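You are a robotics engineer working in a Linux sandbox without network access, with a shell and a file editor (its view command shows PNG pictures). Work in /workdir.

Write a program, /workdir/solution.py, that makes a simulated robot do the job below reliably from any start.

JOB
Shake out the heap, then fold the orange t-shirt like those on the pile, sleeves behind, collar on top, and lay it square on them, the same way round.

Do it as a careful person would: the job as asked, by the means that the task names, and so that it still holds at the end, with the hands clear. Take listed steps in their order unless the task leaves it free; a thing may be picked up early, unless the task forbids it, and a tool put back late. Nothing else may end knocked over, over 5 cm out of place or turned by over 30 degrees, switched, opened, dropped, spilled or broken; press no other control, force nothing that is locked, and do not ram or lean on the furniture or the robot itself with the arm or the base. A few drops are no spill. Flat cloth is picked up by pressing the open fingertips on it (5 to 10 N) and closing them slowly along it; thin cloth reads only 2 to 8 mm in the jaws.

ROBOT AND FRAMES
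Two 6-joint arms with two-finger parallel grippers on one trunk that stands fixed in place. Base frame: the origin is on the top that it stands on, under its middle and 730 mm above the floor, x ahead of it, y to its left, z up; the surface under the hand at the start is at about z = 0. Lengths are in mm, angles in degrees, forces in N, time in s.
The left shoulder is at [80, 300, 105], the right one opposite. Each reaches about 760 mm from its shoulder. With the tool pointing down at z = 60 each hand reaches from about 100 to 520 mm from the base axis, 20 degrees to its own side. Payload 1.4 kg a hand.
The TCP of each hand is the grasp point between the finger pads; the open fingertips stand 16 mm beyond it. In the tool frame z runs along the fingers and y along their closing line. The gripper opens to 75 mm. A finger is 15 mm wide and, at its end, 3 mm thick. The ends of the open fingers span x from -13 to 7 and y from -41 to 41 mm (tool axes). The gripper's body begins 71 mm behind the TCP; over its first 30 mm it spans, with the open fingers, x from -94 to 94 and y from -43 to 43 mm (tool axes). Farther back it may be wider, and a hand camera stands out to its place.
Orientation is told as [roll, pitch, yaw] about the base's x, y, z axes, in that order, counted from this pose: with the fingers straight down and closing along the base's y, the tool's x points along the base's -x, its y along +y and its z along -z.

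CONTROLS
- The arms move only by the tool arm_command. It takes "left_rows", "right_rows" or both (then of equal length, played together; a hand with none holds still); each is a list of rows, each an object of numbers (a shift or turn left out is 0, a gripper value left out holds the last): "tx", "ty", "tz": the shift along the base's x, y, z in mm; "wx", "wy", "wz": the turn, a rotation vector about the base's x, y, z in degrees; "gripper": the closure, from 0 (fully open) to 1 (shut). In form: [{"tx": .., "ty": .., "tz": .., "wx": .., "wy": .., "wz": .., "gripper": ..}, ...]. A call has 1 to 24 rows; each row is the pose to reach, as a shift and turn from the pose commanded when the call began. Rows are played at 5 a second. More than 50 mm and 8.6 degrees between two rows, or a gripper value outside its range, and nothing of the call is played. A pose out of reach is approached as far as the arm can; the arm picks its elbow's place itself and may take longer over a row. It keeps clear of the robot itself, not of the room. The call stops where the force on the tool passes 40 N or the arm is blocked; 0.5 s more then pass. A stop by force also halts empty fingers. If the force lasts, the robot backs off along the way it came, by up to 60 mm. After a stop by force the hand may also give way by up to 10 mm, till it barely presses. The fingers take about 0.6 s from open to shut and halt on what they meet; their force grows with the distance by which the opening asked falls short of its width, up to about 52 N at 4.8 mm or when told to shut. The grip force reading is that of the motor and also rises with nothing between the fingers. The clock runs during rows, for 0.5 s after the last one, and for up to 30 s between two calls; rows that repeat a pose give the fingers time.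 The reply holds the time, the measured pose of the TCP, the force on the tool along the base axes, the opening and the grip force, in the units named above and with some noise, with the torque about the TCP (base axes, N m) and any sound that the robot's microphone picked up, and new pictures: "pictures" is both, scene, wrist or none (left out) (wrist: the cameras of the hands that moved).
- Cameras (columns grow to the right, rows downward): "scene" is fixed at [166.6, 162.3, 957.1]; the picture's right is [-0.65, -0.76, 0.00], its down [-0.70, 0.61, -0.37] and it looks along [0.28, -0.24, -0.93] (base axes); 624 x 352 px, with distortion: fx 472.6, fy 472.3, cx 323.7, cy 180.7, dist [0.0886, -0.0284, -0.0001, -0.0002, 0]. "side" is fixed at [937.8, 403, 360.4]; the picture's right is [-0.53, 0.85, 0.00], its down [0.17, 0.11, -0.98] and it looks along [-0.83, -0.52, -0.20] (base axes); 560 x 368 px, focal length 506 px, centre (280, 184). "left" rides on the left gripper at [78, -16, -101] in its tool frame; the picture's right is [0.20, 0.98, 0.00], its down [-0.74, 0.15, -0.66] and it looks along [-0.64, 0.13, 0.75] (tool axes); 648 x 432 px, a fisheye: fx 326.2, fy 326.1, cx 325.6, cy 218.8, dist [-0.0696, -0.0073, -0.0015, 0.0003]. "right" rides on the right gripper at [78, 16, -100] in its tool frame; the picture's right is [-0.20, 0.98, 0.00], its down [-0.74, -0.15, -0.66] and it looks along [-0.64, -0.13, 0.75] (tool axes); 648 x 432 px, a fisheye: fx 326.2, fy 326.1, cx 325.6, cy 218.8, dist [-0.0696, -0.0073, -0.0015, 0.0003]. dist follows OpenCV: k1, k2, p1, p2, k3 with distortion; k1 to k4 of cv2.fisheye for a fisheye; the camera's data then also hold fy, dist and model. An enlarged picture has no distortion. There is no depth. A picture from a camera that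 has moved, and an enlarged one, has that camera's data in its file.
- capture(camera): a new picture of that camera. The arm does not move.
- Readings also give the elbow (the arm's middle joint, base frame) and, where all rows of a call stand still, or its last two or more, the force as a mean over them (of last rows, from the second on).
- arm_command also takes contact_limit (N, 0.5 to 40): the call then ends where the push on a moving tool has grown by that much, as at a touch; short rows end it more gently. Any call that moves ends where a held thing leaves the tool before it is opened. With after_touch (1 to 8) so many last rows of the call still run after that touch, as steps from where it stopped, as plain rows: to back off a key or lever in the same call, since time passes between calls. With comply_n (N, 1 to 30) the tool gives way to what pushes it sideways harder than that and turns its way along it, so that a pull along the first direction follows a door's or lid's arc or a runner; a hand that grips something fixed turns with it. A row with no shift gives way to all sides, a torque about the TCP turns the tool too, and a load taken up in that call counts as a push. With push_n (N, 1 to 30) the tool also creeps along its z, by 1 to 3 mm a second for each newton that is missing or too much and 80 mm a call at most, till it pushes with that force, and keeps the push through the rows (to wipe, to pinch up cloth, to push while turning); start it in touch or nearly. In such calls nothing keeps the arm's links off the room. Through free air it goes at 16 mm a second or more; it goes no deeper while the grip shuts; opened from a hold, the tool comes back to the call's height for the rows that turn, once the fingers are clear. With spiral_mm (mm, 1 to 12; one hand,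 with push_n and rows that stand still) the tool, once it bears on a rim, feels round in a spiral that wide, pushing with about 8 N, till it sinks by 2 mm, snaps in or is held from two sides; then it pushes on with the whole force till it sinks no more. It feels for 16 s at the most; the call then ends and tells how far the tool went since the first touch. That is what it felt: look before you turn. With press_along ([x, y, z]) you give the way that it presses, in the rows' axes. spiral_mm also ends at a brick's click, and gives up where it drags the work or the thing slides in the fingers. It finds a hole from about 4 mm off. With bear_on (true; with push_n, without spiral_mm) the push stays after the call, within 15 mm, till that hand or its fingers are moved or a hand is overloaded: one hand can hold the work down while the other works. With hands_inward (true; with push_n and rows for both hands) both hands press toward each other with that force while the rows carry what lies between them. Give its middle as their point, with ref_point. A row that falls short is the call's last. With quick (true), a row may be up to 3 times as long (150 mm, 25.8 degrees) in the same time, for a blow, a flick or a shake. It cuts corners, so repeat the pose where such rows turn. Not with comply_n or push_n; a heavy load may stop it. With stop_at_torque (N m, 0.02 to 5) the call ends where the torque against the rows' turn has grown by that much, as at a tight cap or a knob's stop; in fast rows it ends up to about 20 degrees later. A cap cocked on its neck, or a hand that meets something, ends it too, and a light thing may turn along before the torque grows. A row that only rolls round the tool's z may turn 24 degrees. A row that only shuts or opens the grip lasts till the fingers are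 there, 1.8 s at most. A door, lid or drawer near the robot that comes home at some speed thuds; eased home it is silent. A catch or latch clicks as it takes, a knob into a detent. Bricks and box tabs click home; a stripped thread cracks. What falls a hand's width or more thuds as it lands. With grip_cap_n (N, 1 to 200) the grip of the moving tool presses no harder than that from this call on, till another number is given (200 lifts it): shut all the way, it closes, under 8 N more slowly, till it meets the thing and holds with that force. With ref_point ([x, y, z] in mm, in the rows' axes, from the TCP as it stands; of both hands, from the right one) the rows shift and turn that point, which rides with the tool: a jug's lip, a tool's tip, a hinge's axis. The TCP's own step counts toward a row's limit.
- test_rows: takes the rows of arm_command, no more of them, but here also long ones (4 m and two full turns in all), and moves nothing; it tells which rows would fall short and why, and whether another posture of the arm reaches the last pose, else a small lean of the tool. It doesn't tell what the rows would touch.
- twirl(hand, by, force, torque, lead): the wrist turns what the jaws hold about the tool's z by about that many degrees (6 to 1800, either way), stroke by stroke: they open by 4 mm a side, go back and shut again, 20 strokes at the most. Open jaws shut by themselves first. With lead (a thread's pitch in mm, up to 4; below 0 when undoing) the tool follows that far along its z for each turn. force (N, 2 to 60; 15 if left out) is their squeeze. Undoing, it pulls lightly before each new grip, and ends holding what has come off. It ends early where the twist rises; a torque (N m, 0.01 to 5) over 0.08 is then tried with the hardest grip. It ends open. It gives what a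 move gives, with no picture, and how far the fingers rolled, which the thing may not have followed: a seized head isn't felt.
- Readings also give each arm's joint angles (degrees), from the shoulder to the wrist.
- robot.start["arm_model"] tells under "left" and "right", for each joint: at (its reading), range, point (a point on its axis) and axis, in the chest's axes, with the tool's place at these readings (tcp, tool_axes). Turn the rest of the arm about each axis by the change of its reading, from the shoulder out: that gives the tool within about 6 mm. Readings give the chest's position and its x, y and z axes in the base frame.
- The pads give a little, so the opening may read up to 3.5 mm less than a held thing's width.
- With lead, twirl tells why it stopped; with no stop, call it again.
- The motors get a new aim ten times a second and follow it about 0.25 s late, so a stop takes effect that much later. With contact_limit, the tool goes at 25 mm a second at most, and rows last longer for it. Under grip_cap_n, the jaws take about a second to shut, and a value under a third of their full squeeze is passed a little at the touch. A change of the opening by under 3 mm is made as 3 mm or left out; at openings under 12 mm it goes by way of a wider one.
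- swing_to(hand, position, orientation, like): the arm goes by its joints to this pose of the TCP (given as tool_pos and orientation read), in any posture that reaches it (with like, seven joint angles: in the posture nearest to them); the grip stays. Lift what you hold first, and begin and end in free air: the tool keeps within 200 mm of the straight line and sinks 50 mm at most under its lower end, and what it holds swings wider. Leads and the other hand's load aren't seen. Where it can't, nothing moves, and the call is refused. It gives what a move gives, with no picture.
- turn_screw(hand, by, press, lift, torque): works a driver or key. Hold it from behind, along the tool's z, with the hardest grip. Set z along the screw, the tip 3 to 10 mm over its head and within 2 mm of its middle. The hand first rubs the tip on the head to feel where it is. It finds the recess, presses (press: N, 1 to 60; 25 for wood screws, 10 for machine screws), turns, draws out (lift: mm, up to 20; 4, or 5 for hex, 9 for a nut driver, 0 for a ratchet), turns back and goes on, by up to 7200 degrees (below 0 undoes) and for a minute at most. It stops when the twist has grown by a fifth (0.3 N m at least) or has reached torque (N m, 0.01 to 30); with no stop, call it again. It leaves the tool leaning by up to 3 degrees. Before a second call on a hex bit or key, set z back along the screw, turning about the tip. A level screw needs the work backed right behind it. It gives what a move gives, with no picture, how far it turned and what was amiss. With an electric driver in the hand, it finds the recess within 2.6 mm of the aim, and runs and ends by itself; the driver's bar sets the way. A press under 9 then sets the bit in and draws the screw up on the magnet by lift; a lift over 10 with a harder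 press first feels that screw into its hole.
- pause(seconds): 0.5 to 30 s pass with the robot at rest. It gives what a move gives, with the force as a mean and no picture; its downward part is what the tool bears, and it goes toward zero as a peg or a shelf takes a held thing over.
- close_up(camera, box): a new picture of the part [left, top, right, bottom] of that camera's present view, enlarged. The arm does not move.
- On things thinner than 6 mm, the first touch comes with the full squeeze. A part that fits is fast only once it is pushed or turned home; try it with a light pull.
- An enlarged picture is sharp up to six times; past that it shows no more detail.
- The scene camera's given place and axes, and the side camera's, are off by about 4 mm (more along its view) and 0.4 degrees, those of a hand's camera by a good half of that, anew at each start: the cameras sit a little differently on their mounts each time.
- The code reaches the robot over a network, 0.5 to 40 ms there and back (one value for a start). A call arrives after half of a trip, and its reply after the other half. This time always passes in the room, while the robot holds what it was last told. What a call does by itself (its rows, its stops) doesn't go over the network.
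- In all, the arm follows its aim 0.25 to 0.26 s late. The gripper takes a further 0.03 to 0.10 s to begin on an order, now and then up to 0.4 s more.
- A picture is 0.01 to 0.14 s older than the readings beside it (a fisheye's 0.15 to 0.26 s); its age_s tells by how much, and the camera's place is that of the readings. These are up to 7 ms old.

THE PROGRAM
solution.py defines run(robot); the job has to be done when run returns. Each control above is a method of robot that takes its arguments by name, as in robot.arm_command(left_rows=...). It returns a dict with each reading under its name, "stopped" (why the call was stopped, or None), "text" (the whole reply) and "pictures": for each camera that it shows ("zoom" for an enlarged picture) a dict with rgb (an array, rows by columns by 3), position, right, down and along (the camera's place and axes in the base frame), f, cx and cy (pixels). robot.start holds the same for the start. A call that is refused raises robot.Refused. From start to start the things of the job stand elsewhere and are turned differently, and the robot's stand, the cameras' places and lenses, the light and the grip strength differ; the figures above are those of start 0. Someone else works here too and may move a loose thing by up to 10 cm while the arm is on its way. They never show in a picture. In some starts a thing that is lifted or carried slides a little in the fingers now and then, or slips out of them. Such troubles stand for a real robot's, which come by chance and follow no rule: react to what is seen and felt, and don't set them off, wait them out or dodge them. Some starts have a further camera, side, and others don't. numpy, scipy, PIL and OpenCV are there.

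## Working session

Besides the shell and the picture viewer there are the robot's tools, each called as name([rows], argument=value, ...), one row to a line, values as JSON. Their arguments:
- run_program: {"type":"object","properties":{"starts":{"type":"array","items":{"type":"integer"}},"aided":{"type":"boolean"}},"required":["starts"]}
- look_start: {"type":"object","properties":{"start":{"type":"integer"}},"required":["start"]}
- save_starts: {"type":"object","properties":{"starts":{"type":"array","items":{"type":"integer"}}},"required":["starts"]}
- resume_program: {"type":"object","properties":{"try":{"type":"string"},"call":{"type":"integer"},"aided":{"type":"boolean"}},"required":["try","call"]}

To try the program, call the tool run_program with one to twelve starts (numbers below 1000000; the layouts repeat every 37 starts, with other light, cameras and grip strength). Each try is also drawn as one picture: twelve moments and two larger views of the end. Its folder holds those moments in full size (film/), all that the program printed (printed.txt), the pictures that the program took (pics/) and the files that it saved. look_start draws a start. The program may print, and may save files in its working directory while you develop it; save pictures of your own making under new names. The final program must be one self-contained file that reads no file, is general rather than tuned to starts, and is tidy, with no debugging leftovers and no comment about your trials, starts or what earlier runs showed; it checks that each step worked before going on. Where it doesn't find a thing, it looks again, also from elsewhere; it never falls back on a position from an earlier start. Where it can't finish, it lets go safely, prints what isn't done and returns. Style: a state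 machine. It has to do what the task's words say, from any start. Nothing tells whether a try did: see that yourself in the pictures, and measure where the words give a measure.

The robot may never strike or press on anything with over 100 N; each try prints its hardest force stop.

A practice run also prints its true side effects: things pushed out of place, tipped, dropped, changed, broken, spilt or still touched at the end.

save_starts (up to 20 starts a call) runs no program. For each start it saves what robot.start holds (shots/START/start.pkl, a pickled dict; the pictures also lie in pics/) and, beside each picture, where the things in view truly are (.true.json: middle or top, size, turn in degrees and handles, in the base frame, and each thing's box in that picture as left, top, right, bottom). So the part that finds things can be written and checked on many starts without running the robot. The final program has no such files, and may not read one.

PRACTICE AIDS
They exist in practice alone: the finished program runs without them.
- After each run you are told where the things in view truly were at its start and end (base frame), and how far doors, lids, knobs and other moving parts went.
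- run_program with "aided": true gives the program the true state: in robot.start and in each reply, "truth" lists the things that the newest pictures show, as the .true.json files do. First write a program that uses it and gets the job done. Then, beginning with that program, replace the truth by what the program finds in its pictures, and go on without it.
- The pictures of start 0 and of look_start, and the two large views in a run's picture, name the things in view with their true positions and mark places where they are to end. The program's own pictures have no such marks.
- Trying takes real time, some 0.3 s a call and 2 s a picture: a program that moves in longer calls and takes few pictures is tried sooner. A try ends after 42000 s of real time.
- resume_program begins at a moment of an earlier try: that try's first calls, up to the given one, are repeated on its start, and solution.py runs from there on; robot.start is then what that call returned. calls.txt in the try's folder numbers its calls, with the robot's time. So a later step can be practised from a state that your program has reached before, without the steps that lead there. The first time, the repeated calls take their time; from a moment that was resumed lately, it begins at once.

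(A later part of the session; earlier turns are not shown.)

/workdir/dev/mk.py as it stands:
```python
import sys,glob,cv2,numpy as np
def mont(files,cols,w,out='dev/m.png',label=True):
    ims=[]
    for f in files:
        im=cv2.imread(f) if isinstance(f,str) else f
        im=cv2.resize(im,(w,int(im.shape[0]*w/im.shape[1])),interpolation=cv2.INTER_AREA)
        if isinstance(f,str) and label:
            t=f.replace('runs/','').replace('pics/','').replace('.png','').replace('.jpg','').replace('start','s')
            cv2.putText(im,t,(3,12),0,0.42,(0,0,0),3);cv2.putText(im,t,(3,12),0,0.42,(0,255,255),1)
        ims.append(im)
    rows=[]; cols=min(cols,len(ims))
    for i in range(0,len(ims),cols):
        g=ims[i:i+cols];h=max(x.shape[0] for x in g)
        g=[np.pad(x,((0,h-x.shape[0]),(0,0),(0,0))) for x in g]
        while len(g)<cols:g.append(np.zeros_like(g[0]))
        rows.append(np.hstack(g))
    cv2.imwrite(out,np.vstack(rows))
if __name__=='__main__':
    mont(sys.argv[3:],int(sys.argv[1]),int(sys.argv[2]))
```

View /workdir/dev/m.png

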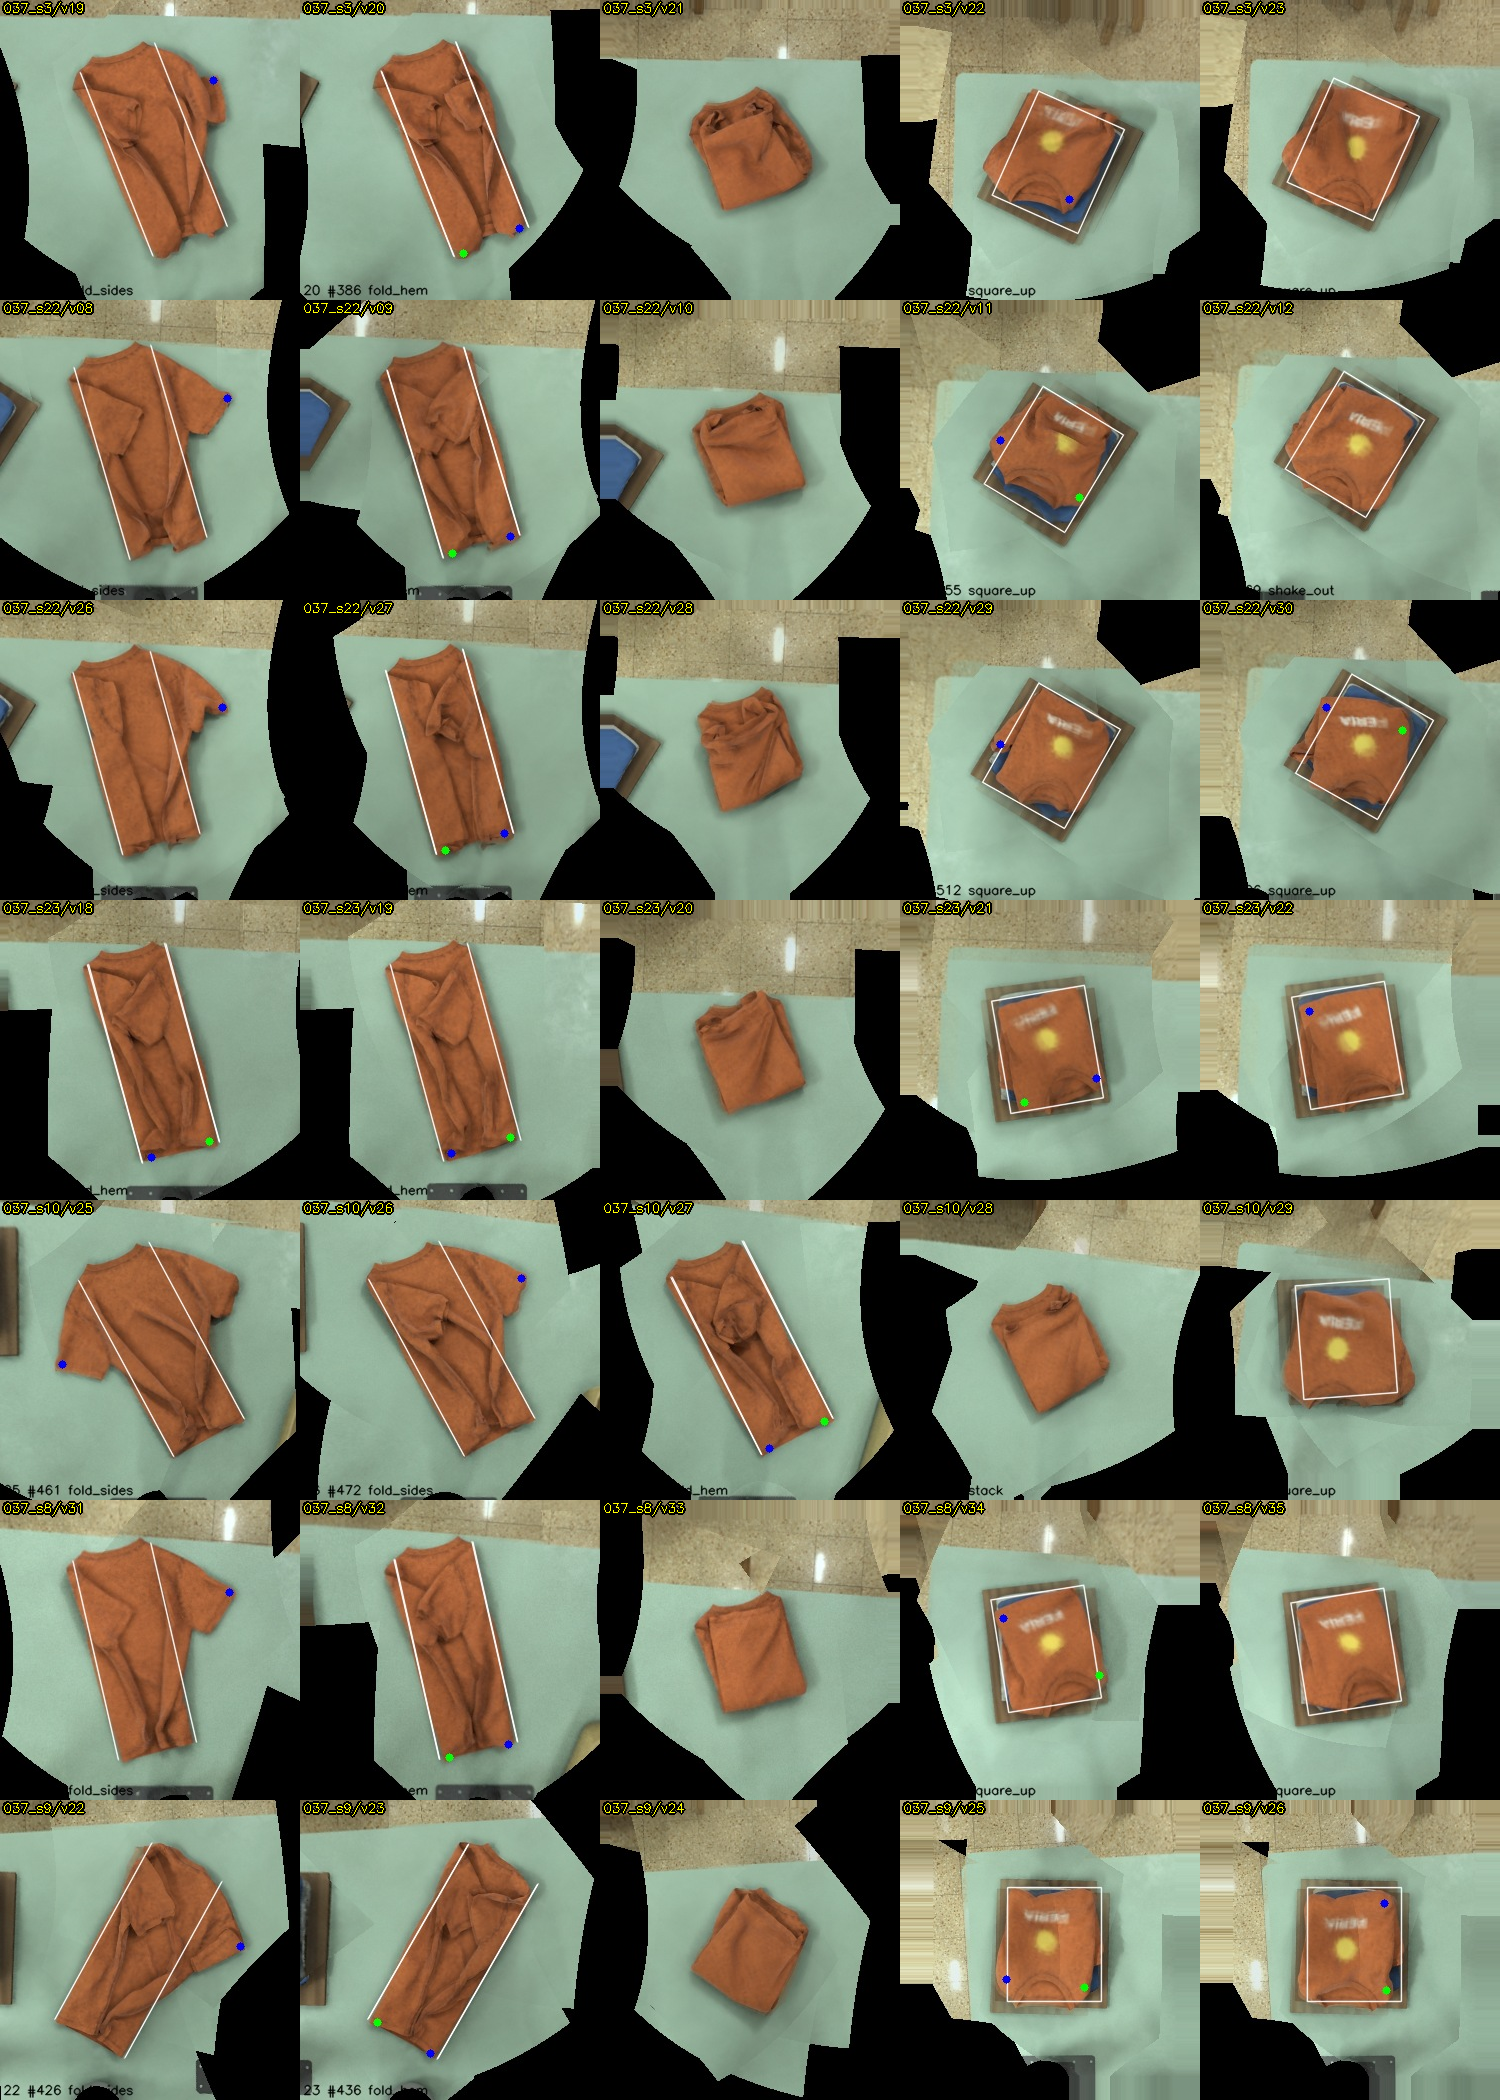

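```bash
cd /workdir && for f in f1 f2 f3 f4 f5 g1 g2 g3 g4 g5 g6 h1 h2 h3; do echo "=== $f"; cat dev/$f.py | cut -c1-220 | head -45; done | head -330; ls runs | sed 's/_start.*//' | uniq -c | awk '{printf "%s:%s ", $2,$1}'
```

```text
=== f1
def main(robot, rig, eyes, table, hands):
    s = look_at_shirt(eyes, [[20, -146], [114, 112], [450, 100], [480, -200]]); hem, m = s.find(HEM_END)
    Q = np.array([s.within(s.nearest(hem.place([-5, k * 160])), 32) for k in (1, -1)])
    r = plan_spread(hands, Q, 275., shape_of(280)); log(r and (r[1], brief(r[0]))); save_sight(robot, eyes, s, 'hem', Q)
    if r:
        spread(hands, *r, 275.); s = look_at_shirt(eyes, [r[1].place(h, 460, u, 0) for h in HANDS for u in (0, 400)])
    body, length = body_of(s)
    def do(st, tag, lines=()):
        plan = hands.plan_either(st, replace(st, slant=0., leeway=90.)); log(tag, brief(plan)); save_sight(robot, eyes, s, tag, st.way[[0, -1]], lines)
        if plan:
            try: hands.make(plan, GENTLE)
            except Setback as e: log('SETBACK', e); hands.set_down()
        return look_at_shirt(eyes, s.outline)
    for side in (1, -1):
        L = body.local(s.outline) * [1, side]; d = heading(125.); sel = L[:, 0] > length - 200
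        tip = L[sel][(L[sel] @ heading(105.)).argmax()]; a = s.within(body.place(tip * [1, side]), 30)
        b = body.place(((CUFF_LOW + 2 * CUFF_TOP) / 3 - 10 * d + [length - LENGTH, 0]) * [1, side])
        if norm(a - b) > 15: s = do(Stroke(arc(a, b, 20., n=5), angle(b - a), wipe=at_height(10 * unit(b - a), 0.)), 'pull')
    body, length = body_of(s, body); FOLD = 92.
    for side in (1, -1):
        for what in ('hem', 'sleeve', 'any'):
            u, v = (body.local(s.outline) * [1, side]).T; out = side * left_of(heading(body.bearing))
            sel = dict(hem=abs(u - 28) < 4, sleeve=u > 220, any=(u > 20) & (u < 390))[what]; i = np.flatnonzero(sel)[v[sel].argmax()]
            if v[i] < FOLD + 14: continue
            a = s.outline[i] - 10 * out; r = v[i] - 10 - FOLD; b = a - (2 * r - 6) * out
            s = do(Stroke(arc(a, b, 0.8 * r), angle(-out), 30., slant=np.linspace(20, -25, 9), opening=40., wipe=at_height(-25 * out, 0.)), what, [body.place([[0, side * FOLD], [420, side * FOLD]])])
    save_sight(robot, eyes, s, 'end', lines=[body.place([[0, k * FOLD], [420, k * FOLD]]) for k in (1, -1)])
=== f2
def main(robot, rig, eyes, table, hands):
    g = Frame(np.array([155., -165.]), 18.); s = look_at_shirt(eyes, g.place([[0, 100], [0, -100], [420, 100], [420, -100]]), 6.); f, length = strip_of(s, g); ax = heading(f.bearing)
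    sts = []
    for v in (62, -62):
        a = end_at(s, f, v, -1) + 8 * ax; b = f.place([length - 22, v])
        sts.append(Stroke(arc(a, b, 0.42 * norm(b - a), z1=28.), f.bearing, 30., slant=np.linspace(0, -25, 9), opening=40., keep=np.linspace(1, 0, 9), wipe=at_height(25 * ax, 0.)))
    plan = both(hands, sts); log(brief(plan)); save_sight(robot, eyes, s, 'cross', [st.way[0] for st in sts])
    carry_snap(robot, hands, plan, [7], GENTLE * 1.4)
    s = look_at_shirt(eyes, f.place([[190, 100], [190, -100], [420, 100], [420, -100]]), 12.); pile = pile_truth(robot); pile = Frame(pile.origin, wrap(pile.bearing + 180))
    sts = []
    for v in (65, -65):
        a = end_at(s, f, v, 1) - 12 * ax; sh = np.linspace(0, 1, 5)[1:, None]
        lift = at_height(a - 170 * sh * ax, 4 + 290 * sh[:, 0] ** 0.8); sh = np.linspace(1, 0, 6)
        lay = at_height(pile.place(np.c_[-95 + 215 * sh, 0 * sh + v]), 68 + 200 * sh); over = np.linspace(lift[-1], lay[0] + 30 * UP, 4)[1:]
        way = np.vstack([at_height(a, 4.), lift, over, lay])
        sts.append(Stroke(way, np.r_[[f.bearing] * 5, np.linspace(f.bearing, pile.bearing, 3), [pile.bearing] * 6], 30., slant=np.r_[[0] * 5, [30] * 9], opening=60., keep=np.r_[np.linspace(1, 0, 5), [0] * 9], wipe=at_hei
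    plan = both(hands, sts); log(brief(plan)); save_sight(robot, eyes, s, 'carry', [st.way[0] for st in sts])
    carry_snap(robot, hands, plan, [5, 10, 13], GENTLE * 1.4); final(robot, eyes, pile)
=== f3
def main(robot, rig, eyes, table, hands):
    g = Frame(np.array([155., -165.]), 18.); s = look_at_shirt(eyes, g.place([[0, 100], [0, -100], [420, 100], [420, -100]]), 6.); f, length = strip_of(s, g); ax = heading(f.bearing)
    f = Frame(f.place([0, -10]), f.bearing); pile = pile_truth(robot); pile = Frame(pile.origin, wrap(pile.bearing + 180)); sts = []
    for v in (72, -72):
        a = end_at(s, f, v, 1) - 8 * ax; sh = np.linspace(0, 1, 6)[1:, None]
        lift = at_height(a - 230 * sh ** 1.3 * ax, 4 + 480 * sh[:, 0])
        K = np.array([[-70, 440], [-10, 395], [55, 340], [115, 285], [110, 255], [50, 220], [-20, 170], [-70, 120], [-95, 72]], float)
        lay = at_height(pile.place(np.c_[K[:, 0], 0 * K[:, 0] + v]), K[:, 1]); over = np.linspace(lift[-1], lay[0] + 40 * UP, 4)[1:]
        way = np.vstack([at_height(a, 3.), lift, over, lay])
        sts.append(Stroke(way, np.r_[[f.bearing] * 6, np.linspace(f.bearing, pile.bearing, 3), [pile.bearing] * 9], 30., slant=np.r_[[0] * 6, [40] * 12], opening=45., keep=np.r_[np.linspace(1, 0, 6), [0] * 12], wipe=at_h
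    plan = both(hands, sts); log(brief(plan)); save_sight(robot, eyes, s, 'carry', [st.way[0] for st in sts])
    carry_snap(robot, hands, plan, [8, 11, 13, 15, 18], GENTLE * 1.4); final(robot, eyes, pile)
=== f4
def main(robot, rig, eyes, table, hands):
    g = Frame(np.array([155., -165.]), 18.); s = look_at_shirt(eyes, g.place([[0, 100], [0, -100], [420, 100], [420, -100]]), 6.); f, length = strip_of(s, g); ax = heading(f.bearing)
    f = Frame(f.place([0, -10]), f.bearing); pile = pile_truth(robot); pile = Frame(pile.origin, wrap(pile.bearing + 180)); sts = []
    for v in (0,):
        a = end_at(s, f, v, 1) - 28 * ax; sh = np.linspace(0, 1, 6)[1:, None]
        lift = at_height(a - 230 * sh ** 1.3 * ax, 4 + 480 * sh[:, 0])
        K = np.array([[-55, 440], [5, 395], [70, 340], [130, 285], [125, 255], [65, 220], [-5, 170], [-55, 120], [-75, 76]], float)
        lay = at_height(pile.place(np.c_[K[:, 0], 0 * K[:, 0] + v]), K[:, 1]); over = np.linspace(lift[-1], lay[0] + 40 * UP, 4)[1:]
        way = np.vstack([at_height(a, 2.), lift, over, lay])
        sts.append(Stroke(way, np.r_[[f.bearing] * 6, np.linspace(f.bearing, pile.bearing, 3), [pile.bearing] * 9], 15., slant=np.r_[[0] * 6, [40] * 12], opening=70., keep=np.r_[np.linspace(1, 0, 6), [0] * 12], wipe=at_h
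    plan = hands.plan_either(*sts); log(brief(plan)); save_sight(robot, eyes, s, 'carry', [st.way[0] for st in sts])
    carry_snap(robot, hands, plan, [8, 11, 13, 15, 18], GENTLE * 1.4); final(robot, eyes, pile)
=== f5
def main(robot, rig, eyes, table, hands):
    g = Frame(np.array([155., -165.]), 18.); s = look_at_shirt(eyes, g.place([[0, 100], [0, -100], [420, 100], [420, -100]]), 6.); f, length = strip_of(s, g)
    f = Frame(f.place([0, -10]), f.bearing); pile = pile_truth(robot); pile = Frame(pile.origin, wrap(pile.bearing + 180)); spot = Frame(np.array([300., -30.]), 10.)
    layfold(robot, hands, eyes, s, f, spot, 0.)
    s = look_at_shirt(eyes, box(spot, 120, 100), 12.); f = packet_of(s, spot); ax = heading(f.bearing)
    a = end_at(s, f, 0, 1) - 10 * ax; sh = np.linspace(0, 1, 5)[1:, None]; lift = at_height(a - 100 * sh ** 1.3 * ax, 4 + 300 * sh[:, 0]); sh = np.linspace(1, 0, 6)
    lay = at_height(pile.place(np.c_[105 - 240 * sh, 0 * sh]), 62 + 200 * sh); over = np.linspace(lift[-1], lay[0] + 40 * UP, 4)[1:]
    st = Stroke(np.vstack([at_height(a, 4.), lift, over, lay]), np.r_[[f.bearing] * 5, np.linspace(f.bearing, pile.bearing, 3), [pile.bearing] * 6], 0., opening=64.)
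    plan = hands.plan({'left': st}); log(brief(plan)); save_sight(robot, eyes, s, 'carry', [a])
    carry_snap(robot, hands, plan, [4, 7, 10, 13, 16], GENTLE * 1.4); final(robot, eyes, pile)
=== g1
def main(robot, rig, eyes, table, hands):
    rig.travel({h: np.array([0., 10, 75, 70, 90, 0]) for h in HANDS}); rig.stay(2); rig.flush(); R = np.random.default_rng(1); out = []
    def sample(h, p):
        axes = turn(2, R.uniform(0, 360)) @ turn(1, R.uniform(0, 50)) @ turn(2, R.uniform(0, 360)) @ FINGERS_DOWN
        return NOMINAL[h].joints(p, axes)
    def test(qs, kind):
        ways = {h: np.linspace(rig.aim[h], qs.get(h, rig.aim[h]), 13)[1:] for h in HANDS}; B = {h: NOMINAL[h].balls(ways[h]) for h in HANDS}
        g = np.minimum.reduce([arms_gap(*B.values())] + [NOMINAL[h].own_gap(B[h]) for h in HANDS])
        if not -15 < g[-1] < 50 or g[:-1].min() < g[-1] + 5: return 0
        rows = {}
        for h in qs:
            p, a = NOMINAL[h].pose(ways[h]); o, oa = rig.commanded[h]
            rows[h + '_rows'] = [dict(zip(("tx", "ty", "tz", "wx", "wy", "wz"), r)) for r in np.c_[p - o, Rotation.from_matrix(a @ oa.T).as_rotvec(degrees=True)].tolist()]
        out.append((kind, {h: w.tolist() for h, w in ways.items()}, robot.test_rows(**rows)['text'])); return 1
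    for kind, N in (('hands', 300), ('cross', 200), ('self', 300)):
        n = 0; t0 = time.time()
        while n < N and time.time() - t0 < 200:
            if kind == 'hands':
                c = R.uniform([120, -280, 20], [550, 280, 200]); d = at_height(heading(R.uniform(50, 130)) * R.uniform(45, 120), 0.); qs = dict(left=sample('left', c + d), right=sample('right', c - d))
            elif kind == 'cross':
                qs = dict(left=sample('left', R.uniform([100, -280, 20], [260, -120, 150])), right=PARK if R.random() < .4 else sample('right', R.uniform([160, -450, 20], [300, -300, 150])))
            else:
                qs = dict(left=sample('left', R.uniform([-280, -60, 20], [230, 400, 250])))
            if not np.isnan(list(qs.values())).any(): n += test(qs, kind)
        log(kind, n, time.time() - t0)
    pickle.dump(out, open('tests.pkl', 'wb'))
=== g2
def main(robot):
    j = job_of(robot, (431, 249, 1.2)); f = Frame(np.array([156., -183.]), 18.); j.around = f.place([[0, 200], [0, -200], [420, 240], [420, -240]]); j.body = trace_body(j.look(), f)
    for i in range(5):
        tip = next_tuck(j.body)
        if tip is None: break
        j.hands.make(plan_tuck(j.hands, j.body, tip), GENTLE); j.body = trace_body(j.look(5.), j.body.frame)
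    carry_snap(robot, j.hands, plan_double(j.hands, j.body), [7], 30.)
    p = trace_packet(j.look(10.), j.body.frame); log('PACKET', p.frame, p.length, p.width, 'call', robot.n)
    plan = min(filter(None, (j.hands.plan({'left': s}) for s in corner_strokes('left', p, j.pile))), key=cost_of)
    carry_snap(robot, j.hands, plan, [6, 8, 12, 15, 17, 19], 34.); final(robot, j)
=== g3
def main(robot):
    j = job_of(robot, (431, 249, 1.2)); final(robot, j)
=== g4
GOALS = np.array([[105, 83], [105, -83], [-89, -88], [-89, 88]], float)
def corners_of(k, pile):
    L = pile.local(k.sight.outline); return L[(L @ (CORNERS * [[1, 1], [1, 1], [.6, 1], [.6, 1]]).T).argmax(0)]
def tug(robot, j, k):
    C = corners_of(k, j.pile); lack = np.maximum((GOALS - C) * CORNERS, 0); i = norm(lack).argmax(); log('NOTE corners', R0(C), 'lack', R0(norm(lack)))
    if norm(lack[i]) < 12: return False
    pull = GOALS[i] - C[i]; a = C[i] - CORNERS[i] * [14, 14]
    way = at_height(j.pile.place(np.linspace(a, a + pull + 4 * unit(pull), 5)), PILE_TOP + np.array([4, 16, 20, 18, 12]))
    d = j.pile.bearing + angle(pull)
    j.hands.make(j.hands.plan_either(Stroke(way, d, 30., opening=44., wipe=at_height(15 * heading(d), 3.))), CREEP); return True
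def main(robot):
    j = job_of(robot, (431, 249, 1.2)); f = Frame(np.array([324., -131.]), 18.); j.around = f.place([[0, 100], [0, -100], [230, 100], [230, -100]])
    p = trace_packet(j.look(10.), f)
    carry_snap(robot, j.hands, plan_lone_stack(j.hands, p, j.pile), [6, 8, 17, 20], 34.)
    for n in range(6):
        k = inspect_pile(j.eyes, j.pile); snap(robot, ('side',))
        if n == 5 or not tug(robot, j, k): break
=== g5
def flip_on_table(robot, j):
    global PILE_TOP
    f = Frame(np.array([324., -131.]), 18.); j.around = f.place([[0, 100], [0, -100], [230, 100], [230, -100]])
    p = trace_packet(j.look(10.), f); T = Frame(np.array([350., -70.]), 5.)
    PILE_TOP = 0.; plan = plan_stack(j.hands, p, T); PILE_TOP = 50.
    j.make(plan, CARRYING); j.around = T.place(CORNERS * FOLDED_HALF)
    return trace_packet(j.look(10.), Frame(T.place([110, 0]), 185.))
def spread_open(hands, plan, i, newtons, top=75.):
    for n, w in enumerate(np.r_[0, 0, np.linspace(15, top, 7), top]):
        hands.rig.lead({h: [r.arm.pressing(r.postures[i], newtons + n % 2)] for h, r in plan.items()}, CREEP, {h: w for h in plan})
    hands.rig.flush()
def main(robot):
    j = job_of(robot, (431, 249, 1.2)); p = flip_on_table(robot, j); H = j.hands; log('NOTE flipped at call', robot.n)
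    pt = p.frame.place([30, 0]); L = p.length - 22
    raised, laid = carrying_ends(pt, p.frame.bearing, L, Frame(j.pile.place([-5, 0]), j.pile.bearing)); laid[-1, 2] = PILE_TOP + 8
    way = np.vstack([raised, np.linspace(raised[-1], laid[0], 4)[1:-1], laid])
    plan = H.plan({'left': Stroke(way, np.interp(np.arange(16), [5, 8], [p.frame.bearing - 90, j.pile.bearing + 90]), 5., opening=75.)})
    H.misses = 1; H.pinch(plan); snap(robot, ('side',))
    for a, b in ((3, 6), (6, 8), (8, 12), (12, 15), (15, -3)):
        H.advance(plan, slice(a, b), 30.); H.check_hold(plan); snap(robot, ('side',))
    spread_open(H, plan, -4, 8.); H.advance(plan, slice(-3, None), GENTLE)
    inspect_pile(j.eyes, j.pile); snap(robot, ('side',))
    for u in (0, -60):
        plan = H.plan({'left': Stroke(at_height(j.pile.place([[u, 0]]), PILE_TOP + 6.), j.pile.bearing + 90., 5., opening=0.)})
        H.rig.travel({'left': plan['left'].postures[0]}); H.advance(plan, slice(1, 3), GENTLE); spread_open(H, plan, 2, 5.); H.advance(plan, slice(-3, None), GENTLE)
        inspect_pile(j.eyes, j.pile); snap(robot, ('side',))
=== g6
def zoom(robot):
    cv2.imwrite('p%02d_z.jpg' % NSNAP[0], robot.close_up(camera='side', box=[370, 245, 560, 368])['pictures']['zoom']['rgb'][..., ::-1]); NSNAP[0] += 1
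def lone(robot, j, p, inset):
    H = j.hands; pt = p.frame.place([inset, 0]); L = p.length - inset + 8
    raised, laid = carrying_ends(pt, p.frame.bearing, L, Frame(j.pile.place([112 - inset - 0.39 * L, 0]), j.pile.bearing)); laid[-1, 2] = PILE_TOP + 8
    way = np.vstack([raised, np.linspace(raised[-1], laid[0], 4)[1:-1], laid])
    plan = H.plan({'left': Stroke(way, np.interp(np.arange(16), [5, 8], [p.frame.bearing - 90, j.pile.bearing + 90]), 5., opening=75.)})
    H.misses = 1; H.pinch(plan); H.misses = 0
    for a, b in ((3, 12), (12, -3)):
        H.advance(plan, slice(a, b), 36.); H.check_hold(plan); snap(robot, ('side',))
    spread_open(H, plan, -4, 8.); H.advance(plan, slice(-3, None), GENTLE)
def main(robot):
    j = job_of(robot, (431, 249, 1.2)); p = flip_on_table(robot, j); lone(robot, j, p, 45.)
    for n in range(5):
        k = inspect_pile(j.eyes, j.pile); zoom(robot)
        if n == 4 or not tug(robot, j, k): break
=== h1
def main(robot):
    rig = Rig(robot); rig.arms = NOMINAL; rng = np.random.default_rng(int(abs(robot.start['left_tool_pos'][0]) * 1000 + abs(robot.start['right_tool_pos'][2]) * 77777))
    def test(seq):
        steps = [(dict(zip(HANDS, p)), rig.opening) for p in seq]
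        return robot.r.test_rows(**{h + '_rows': [dict(zip(ROW_NAMES, r)) for r in rig.rows(h, steps).tolist()] for h in HANDS})
    rig.stay(3, dict.fromkeys(HANDS, 45.)); rig.flush()
    q0 = np.array([rig.aim[h] for h in HANDS]); n = 200000; arm = NOMINAL['left']
    P = rng.uniform([-100, -350, 5], [600, 500, 500], (n, 3)); P[::2, 2] = rng.uniform(5, 100, n // 2)
    A = turn(2, rng.uniform(-180, 180, n)) @ Rotation.from_rotvec(rng.normal(0, [22, 32, 0], (n, 3)), degrees=True).as_matrix() @ FINGERS_DOWN
    Q = arm.joints(P, A); ok = ~np.isnan(Q[:, 0]); Q, P = Q[ok], P[ok]; g = arm.own_gap(arm.balls(Q)); free = np.where((g > 45) & (P[:, 0] > 80) & (P[:, 1] < 350))[0]; bad = np.where((g < -20) & (g > -45) & ((P[:, 0] > 4
    out = []; t0 = time.time()
    while time.time() - t0 < 520:
        i = rng.choice(free)
        if rng.random() < 0.6:
            c = rng.choice(free, 12); k = c[np.abs(norm(P[c] * [1, -1, 1] - P[i]) - rng.uniform(60, 250)).argmin()]; B = np.array([Q[i], Q[k]])
            if not -60 < rig.gaps(B[None])[0, 4] < -20: continue
            As = B + rng.normal(0, [14, 16, 20, 20, 15, 15], (60, 2, 6))
        else:
            B = np.array([Q[rng.choice(bad)], [-40, 25, 75, 80, 90, 0]]); As = B + rng.normal(0, [[14, 16, 20, 20, 15, 15], [0] * 6], (60, 2, 6))
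            if rng.random() < .5: B, As = B[::-1], As[:, ::-1]
        As = As[((As > JOINT_LOW) & (As < JOINT_HIGH)).all((1, 2))]
        if not len(As): continue
        As = As[rig.gaps(As)[:, 2:].min(1) > 48]
        As = [a for a in As[:5] if rig.gaps(np.linspace(q0, a, 20))[:, 2:].min() > 30]
        if not As: continue
        way = np.linspace(As[0], B, 100); gg = rig.gaps(way)[:, 2:].min(1); b = np.argmax(gg < -19); a = np.argmax(gg < 48)
        seq = np.concatenate([np.linspace(q0, As[0], 7)[1:], np.linspace(way[a], way[b], 18)])
        try: r = test(seq); out.append((seq, r['text']))
        except Exception as e: pass
    pickle.dump(out, open('coll.pkl', 'wb')); log(len(out))
=== h2
def main(robot):
    rig = Rig(robot)
    def swing(h, q):
        p, a = NOMINAL[h].pose(q); r = rig.reply = robot.swing_to(hand=h, position=p.tolist(), orientation=Rotation.from_matrix(a @ FINGERS_DOWN.T).as_euler('xyz', degrees=True).tolist())
        rig.aim = {**rig.aim, h: q}; rig.commanded[h] = (p, a); log('swing', h, R0(p), r[h + '_tool_pos'], r['time_s'], r['stopped'], read_joints(r, h), r['left_width'])
    def cycle():
        for q in (MID_RANGE, PARK):
            rig.travel(dict.fromkeys(HANDS, q), dict.fromkeys(HANDS, 40.)); rig.stay(2); rig.flush()
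    cycle()
    r = robot.test_rows(**{h + '_rows': [dict(zip(ROW_NAMES, x)) for x in rig.rows(h, [(dict.fromkeys(HANDS, MID_RANGE + [a, 0, 0, 0, 0, 0]), rig.opening) for a in (0, 20, 30, 45, 30, 0)]).tolist()] for h in HANDS}); log
    r = robot.test_rows(**{h + '_rows': [dict(zip(ROW_NAMES, x)) for x in rig.rows(h, [(dict.fromkeys(HANDS, MID_RANGE + [a, 0, 0, 0, 0, 0]), rig.opening) for a in (0, 20, 0)]).tolist()] for h in HANDS}); log({k: v for k
    try: rig.lead(dict.fromkeys(HANDS, [MID_RANGE, MID_RANGE + [45, 0, 0, 0, 0, 0]]), STEADY); rig.flush()
    except Setback as e: log(e)
    for h in HANDS: rig.commanded[h] = (rig.commanded[h][0] - [0, 0, 25], rig.commanded[h][1])
    cycle()
    for h in HANDS: swing(h, PARK)
    cycle()
    rng = np.random.default_rng(int(abs(robot.start['left_tool_pos'][0]) * 1000))
    eyes = Eyes(rig); P = eyes.postures; arm = NOMINAL['left']; rad = lambda q: ((arm.balls(q)[..., 14, :2] - arm.foot[:2]) * heading(-q[..., 0])).sum(-1)
    log('radii', np.percentile(rad(P), [0, 2, 10, 20, 50]), R0(rad(SURVEY))); P = P[rad(P) > 50]
    for n in range(60):
        q = P[rng.integers(len(P))]; mid = DRAWN_IN.copy(); mid[0] = q[0]
        for goal in (mid, q)[n % 2:]:
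            try: rig.travel({'left': goal})
            except Setback: pass
        steps = list(rig.queue)
        try: rig.flush()
        except Setback as e:
            log(e, R0(read_joints(rig.reply, 'left')))
            for i, s in enumerate(steps): log('     ', i + 1, R0(s[0]['left']), R0(NOMINAL['left'].pose(s[0]['left'])[0]), R0(rad(s[0]['left'])))
            try: swing('left', PARK)
            except Exception as e: log(e)
=== h3
def main(robot):
    rig = Rig(robot); rig.robot = robot.r; rig.arms = NOMINAL; rng = np.random.default_rng(int(abs(robot.start['left_tool_pos'][0]) * 1000 + abs(robot.start['right_tool_pos'][2]) * 77777))
    def swing(h, q):
        p, a = NOMINAL[h].pose(q); rig.reply = robot.r.swing_to(hand=h, position=p.tolist(), orientation=Rotation.from_matrix(a @ FINGERS_DOWN.T).as_euler('xyz', degrees=True).tolist())
        rig.aim = {**rig.aim, h: q}; rig.commanded[h] = (p, a)
    n = 60000; mid = rng.uniform([120, -350, 125], [450, 350, 330], (n, 3)); d = at_height(heading(rng.uniform(-20, 200, n)) * rng.uniform(55, 190, (n, 1)), 0.)
    Q = np.stack([NOMINAL[h].joints(mid + s * d, turn(2, rng.uniform(-180, 180, n)) @ Rotation.from_rotvec(rng.normal(0, [20, 30, 0], (n, 3)), degrees=True).as_matrix() @ FINGERS_DOWN) for h, s in zip(HANDS, (1, -1))], 1
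    Q = Q[~np.isnan(Q).any((1, 2))]; G = rig.gaps(Q); Q = Q[(G[:, 4] < -15) & (G[:, 4] > -70) & (G[:, :2].min(1) > 85) & (G[:, 2:4].min(1) > 25)]; log(len(Q))
    out = []; t0 = time.time()
    for B in Q:
        if time.time() - t0 > 330: break
        As = B + rng.normal(0, [8, 8, 10, 14, 14, 20], (150, 2, 6)); As = As[((As > JOINT_LOW) & (As < JOINT_HIGH)).all((1, 2))]
        if not len(As): continue
        G = rig.gaps(As); As = As[(G[:, 4] > 65) & (G[:, :2].min(1) > 90) & (G[:, 2:4].min(1) > 30)]
        if not len(As): continue
        try:
            rig.travel(dict(zip(HANDS, As[0])), dict.fromkeys(HANDS, 45.)); rig.flush()
            for h, q in zip(HANDS, As[0]): swing(h, q)
            rig.lead({h: [q] for h, q in zip(HANDS, B)}, 20.); seq = np.array([As[0]] + [[a[h] for h in HANDS] for a, _ in rig.queue])
            try: rig.flush()
            except Setback: pass
            out.append((seq, rig.reply['text'], rig.joints()))
            rig.lead({h: [q] for h, q in zip(HANDS, As[0])}, 80.); rig.flush()
            for h, q in zip(HANDS, As[0]): swing(h, q)
        except Exception as e: log(e, [l for l in rig.reply['text'].split('\n') if 'reach' in l], R0(rig.gaps(np.array([[rig.joints()[h] for h in HANDS]])))); rig.queue = []
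    pickle.dump(out, open('coll.pkl', 'wb')); log(len(out))
003:1 004:4 005:8 007:4 008:8 009:6 010:12 011:1 012:1 013:1 014:1 015:1 016:1 017:1 018:1 019:12 020:1 021:1 022:1 023:4 024:1 025:1 026:12 027:1 028:1 029:1 030:12 031:6 032:12 033:1 034:1 035:2 036:12 037:12 038:1 
```

```bash
cd /workdir && for r in 011 012 013 014 015 016 017 018 020 021 022 024 025; do echo $r $(ls -d runs/${r}_*) $(ls runs/${r}_*/*.jpg 2>/dev/null | wc -l) ; done; python3 dev/mk.py 6 320 $(ls runs/01[3-8]_*/v*.jpg)
```

```text
011 runs/011_start31 0
012 runs/012_start31 1
013 runs/013_start31 9
014 runs/014_start31 0
015 runs/015_start31 13
016 runs/016_start31 12
017 runs/017_start31 12
018 runs/018_start31 12
020 runs/020_start31 4
021 runs/021_start31 1
022 runs/022_start31 0
024 runs/024_start31 15
025 runs/025_start31 20
```

View /workdir/dev/m.png

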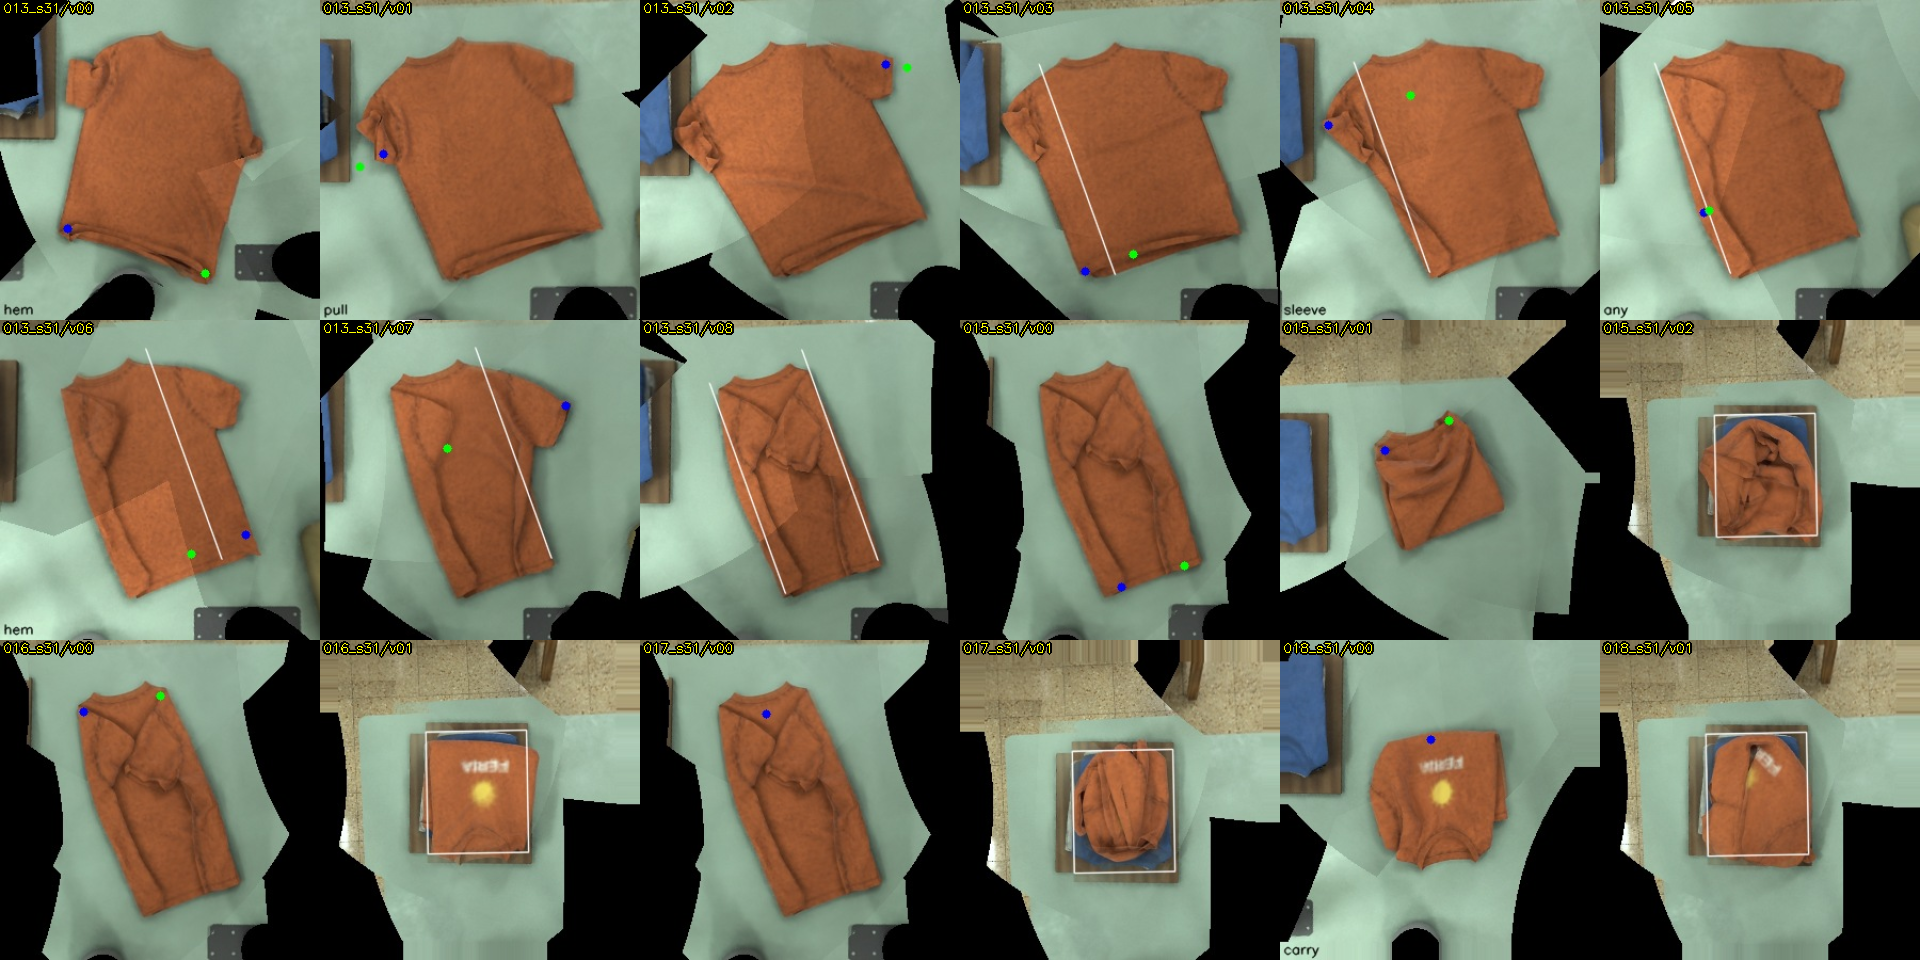

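```bash
cd /workdir && python3 dev/mk.py 6 320 $(ls runs/015_*/p*.jpg runs/016_*/p*.jpg runs/018_*/p*.jpg ) $(ls runs/02[0145]_*/*.jpg | head -24)
```

```text
(no output)
```

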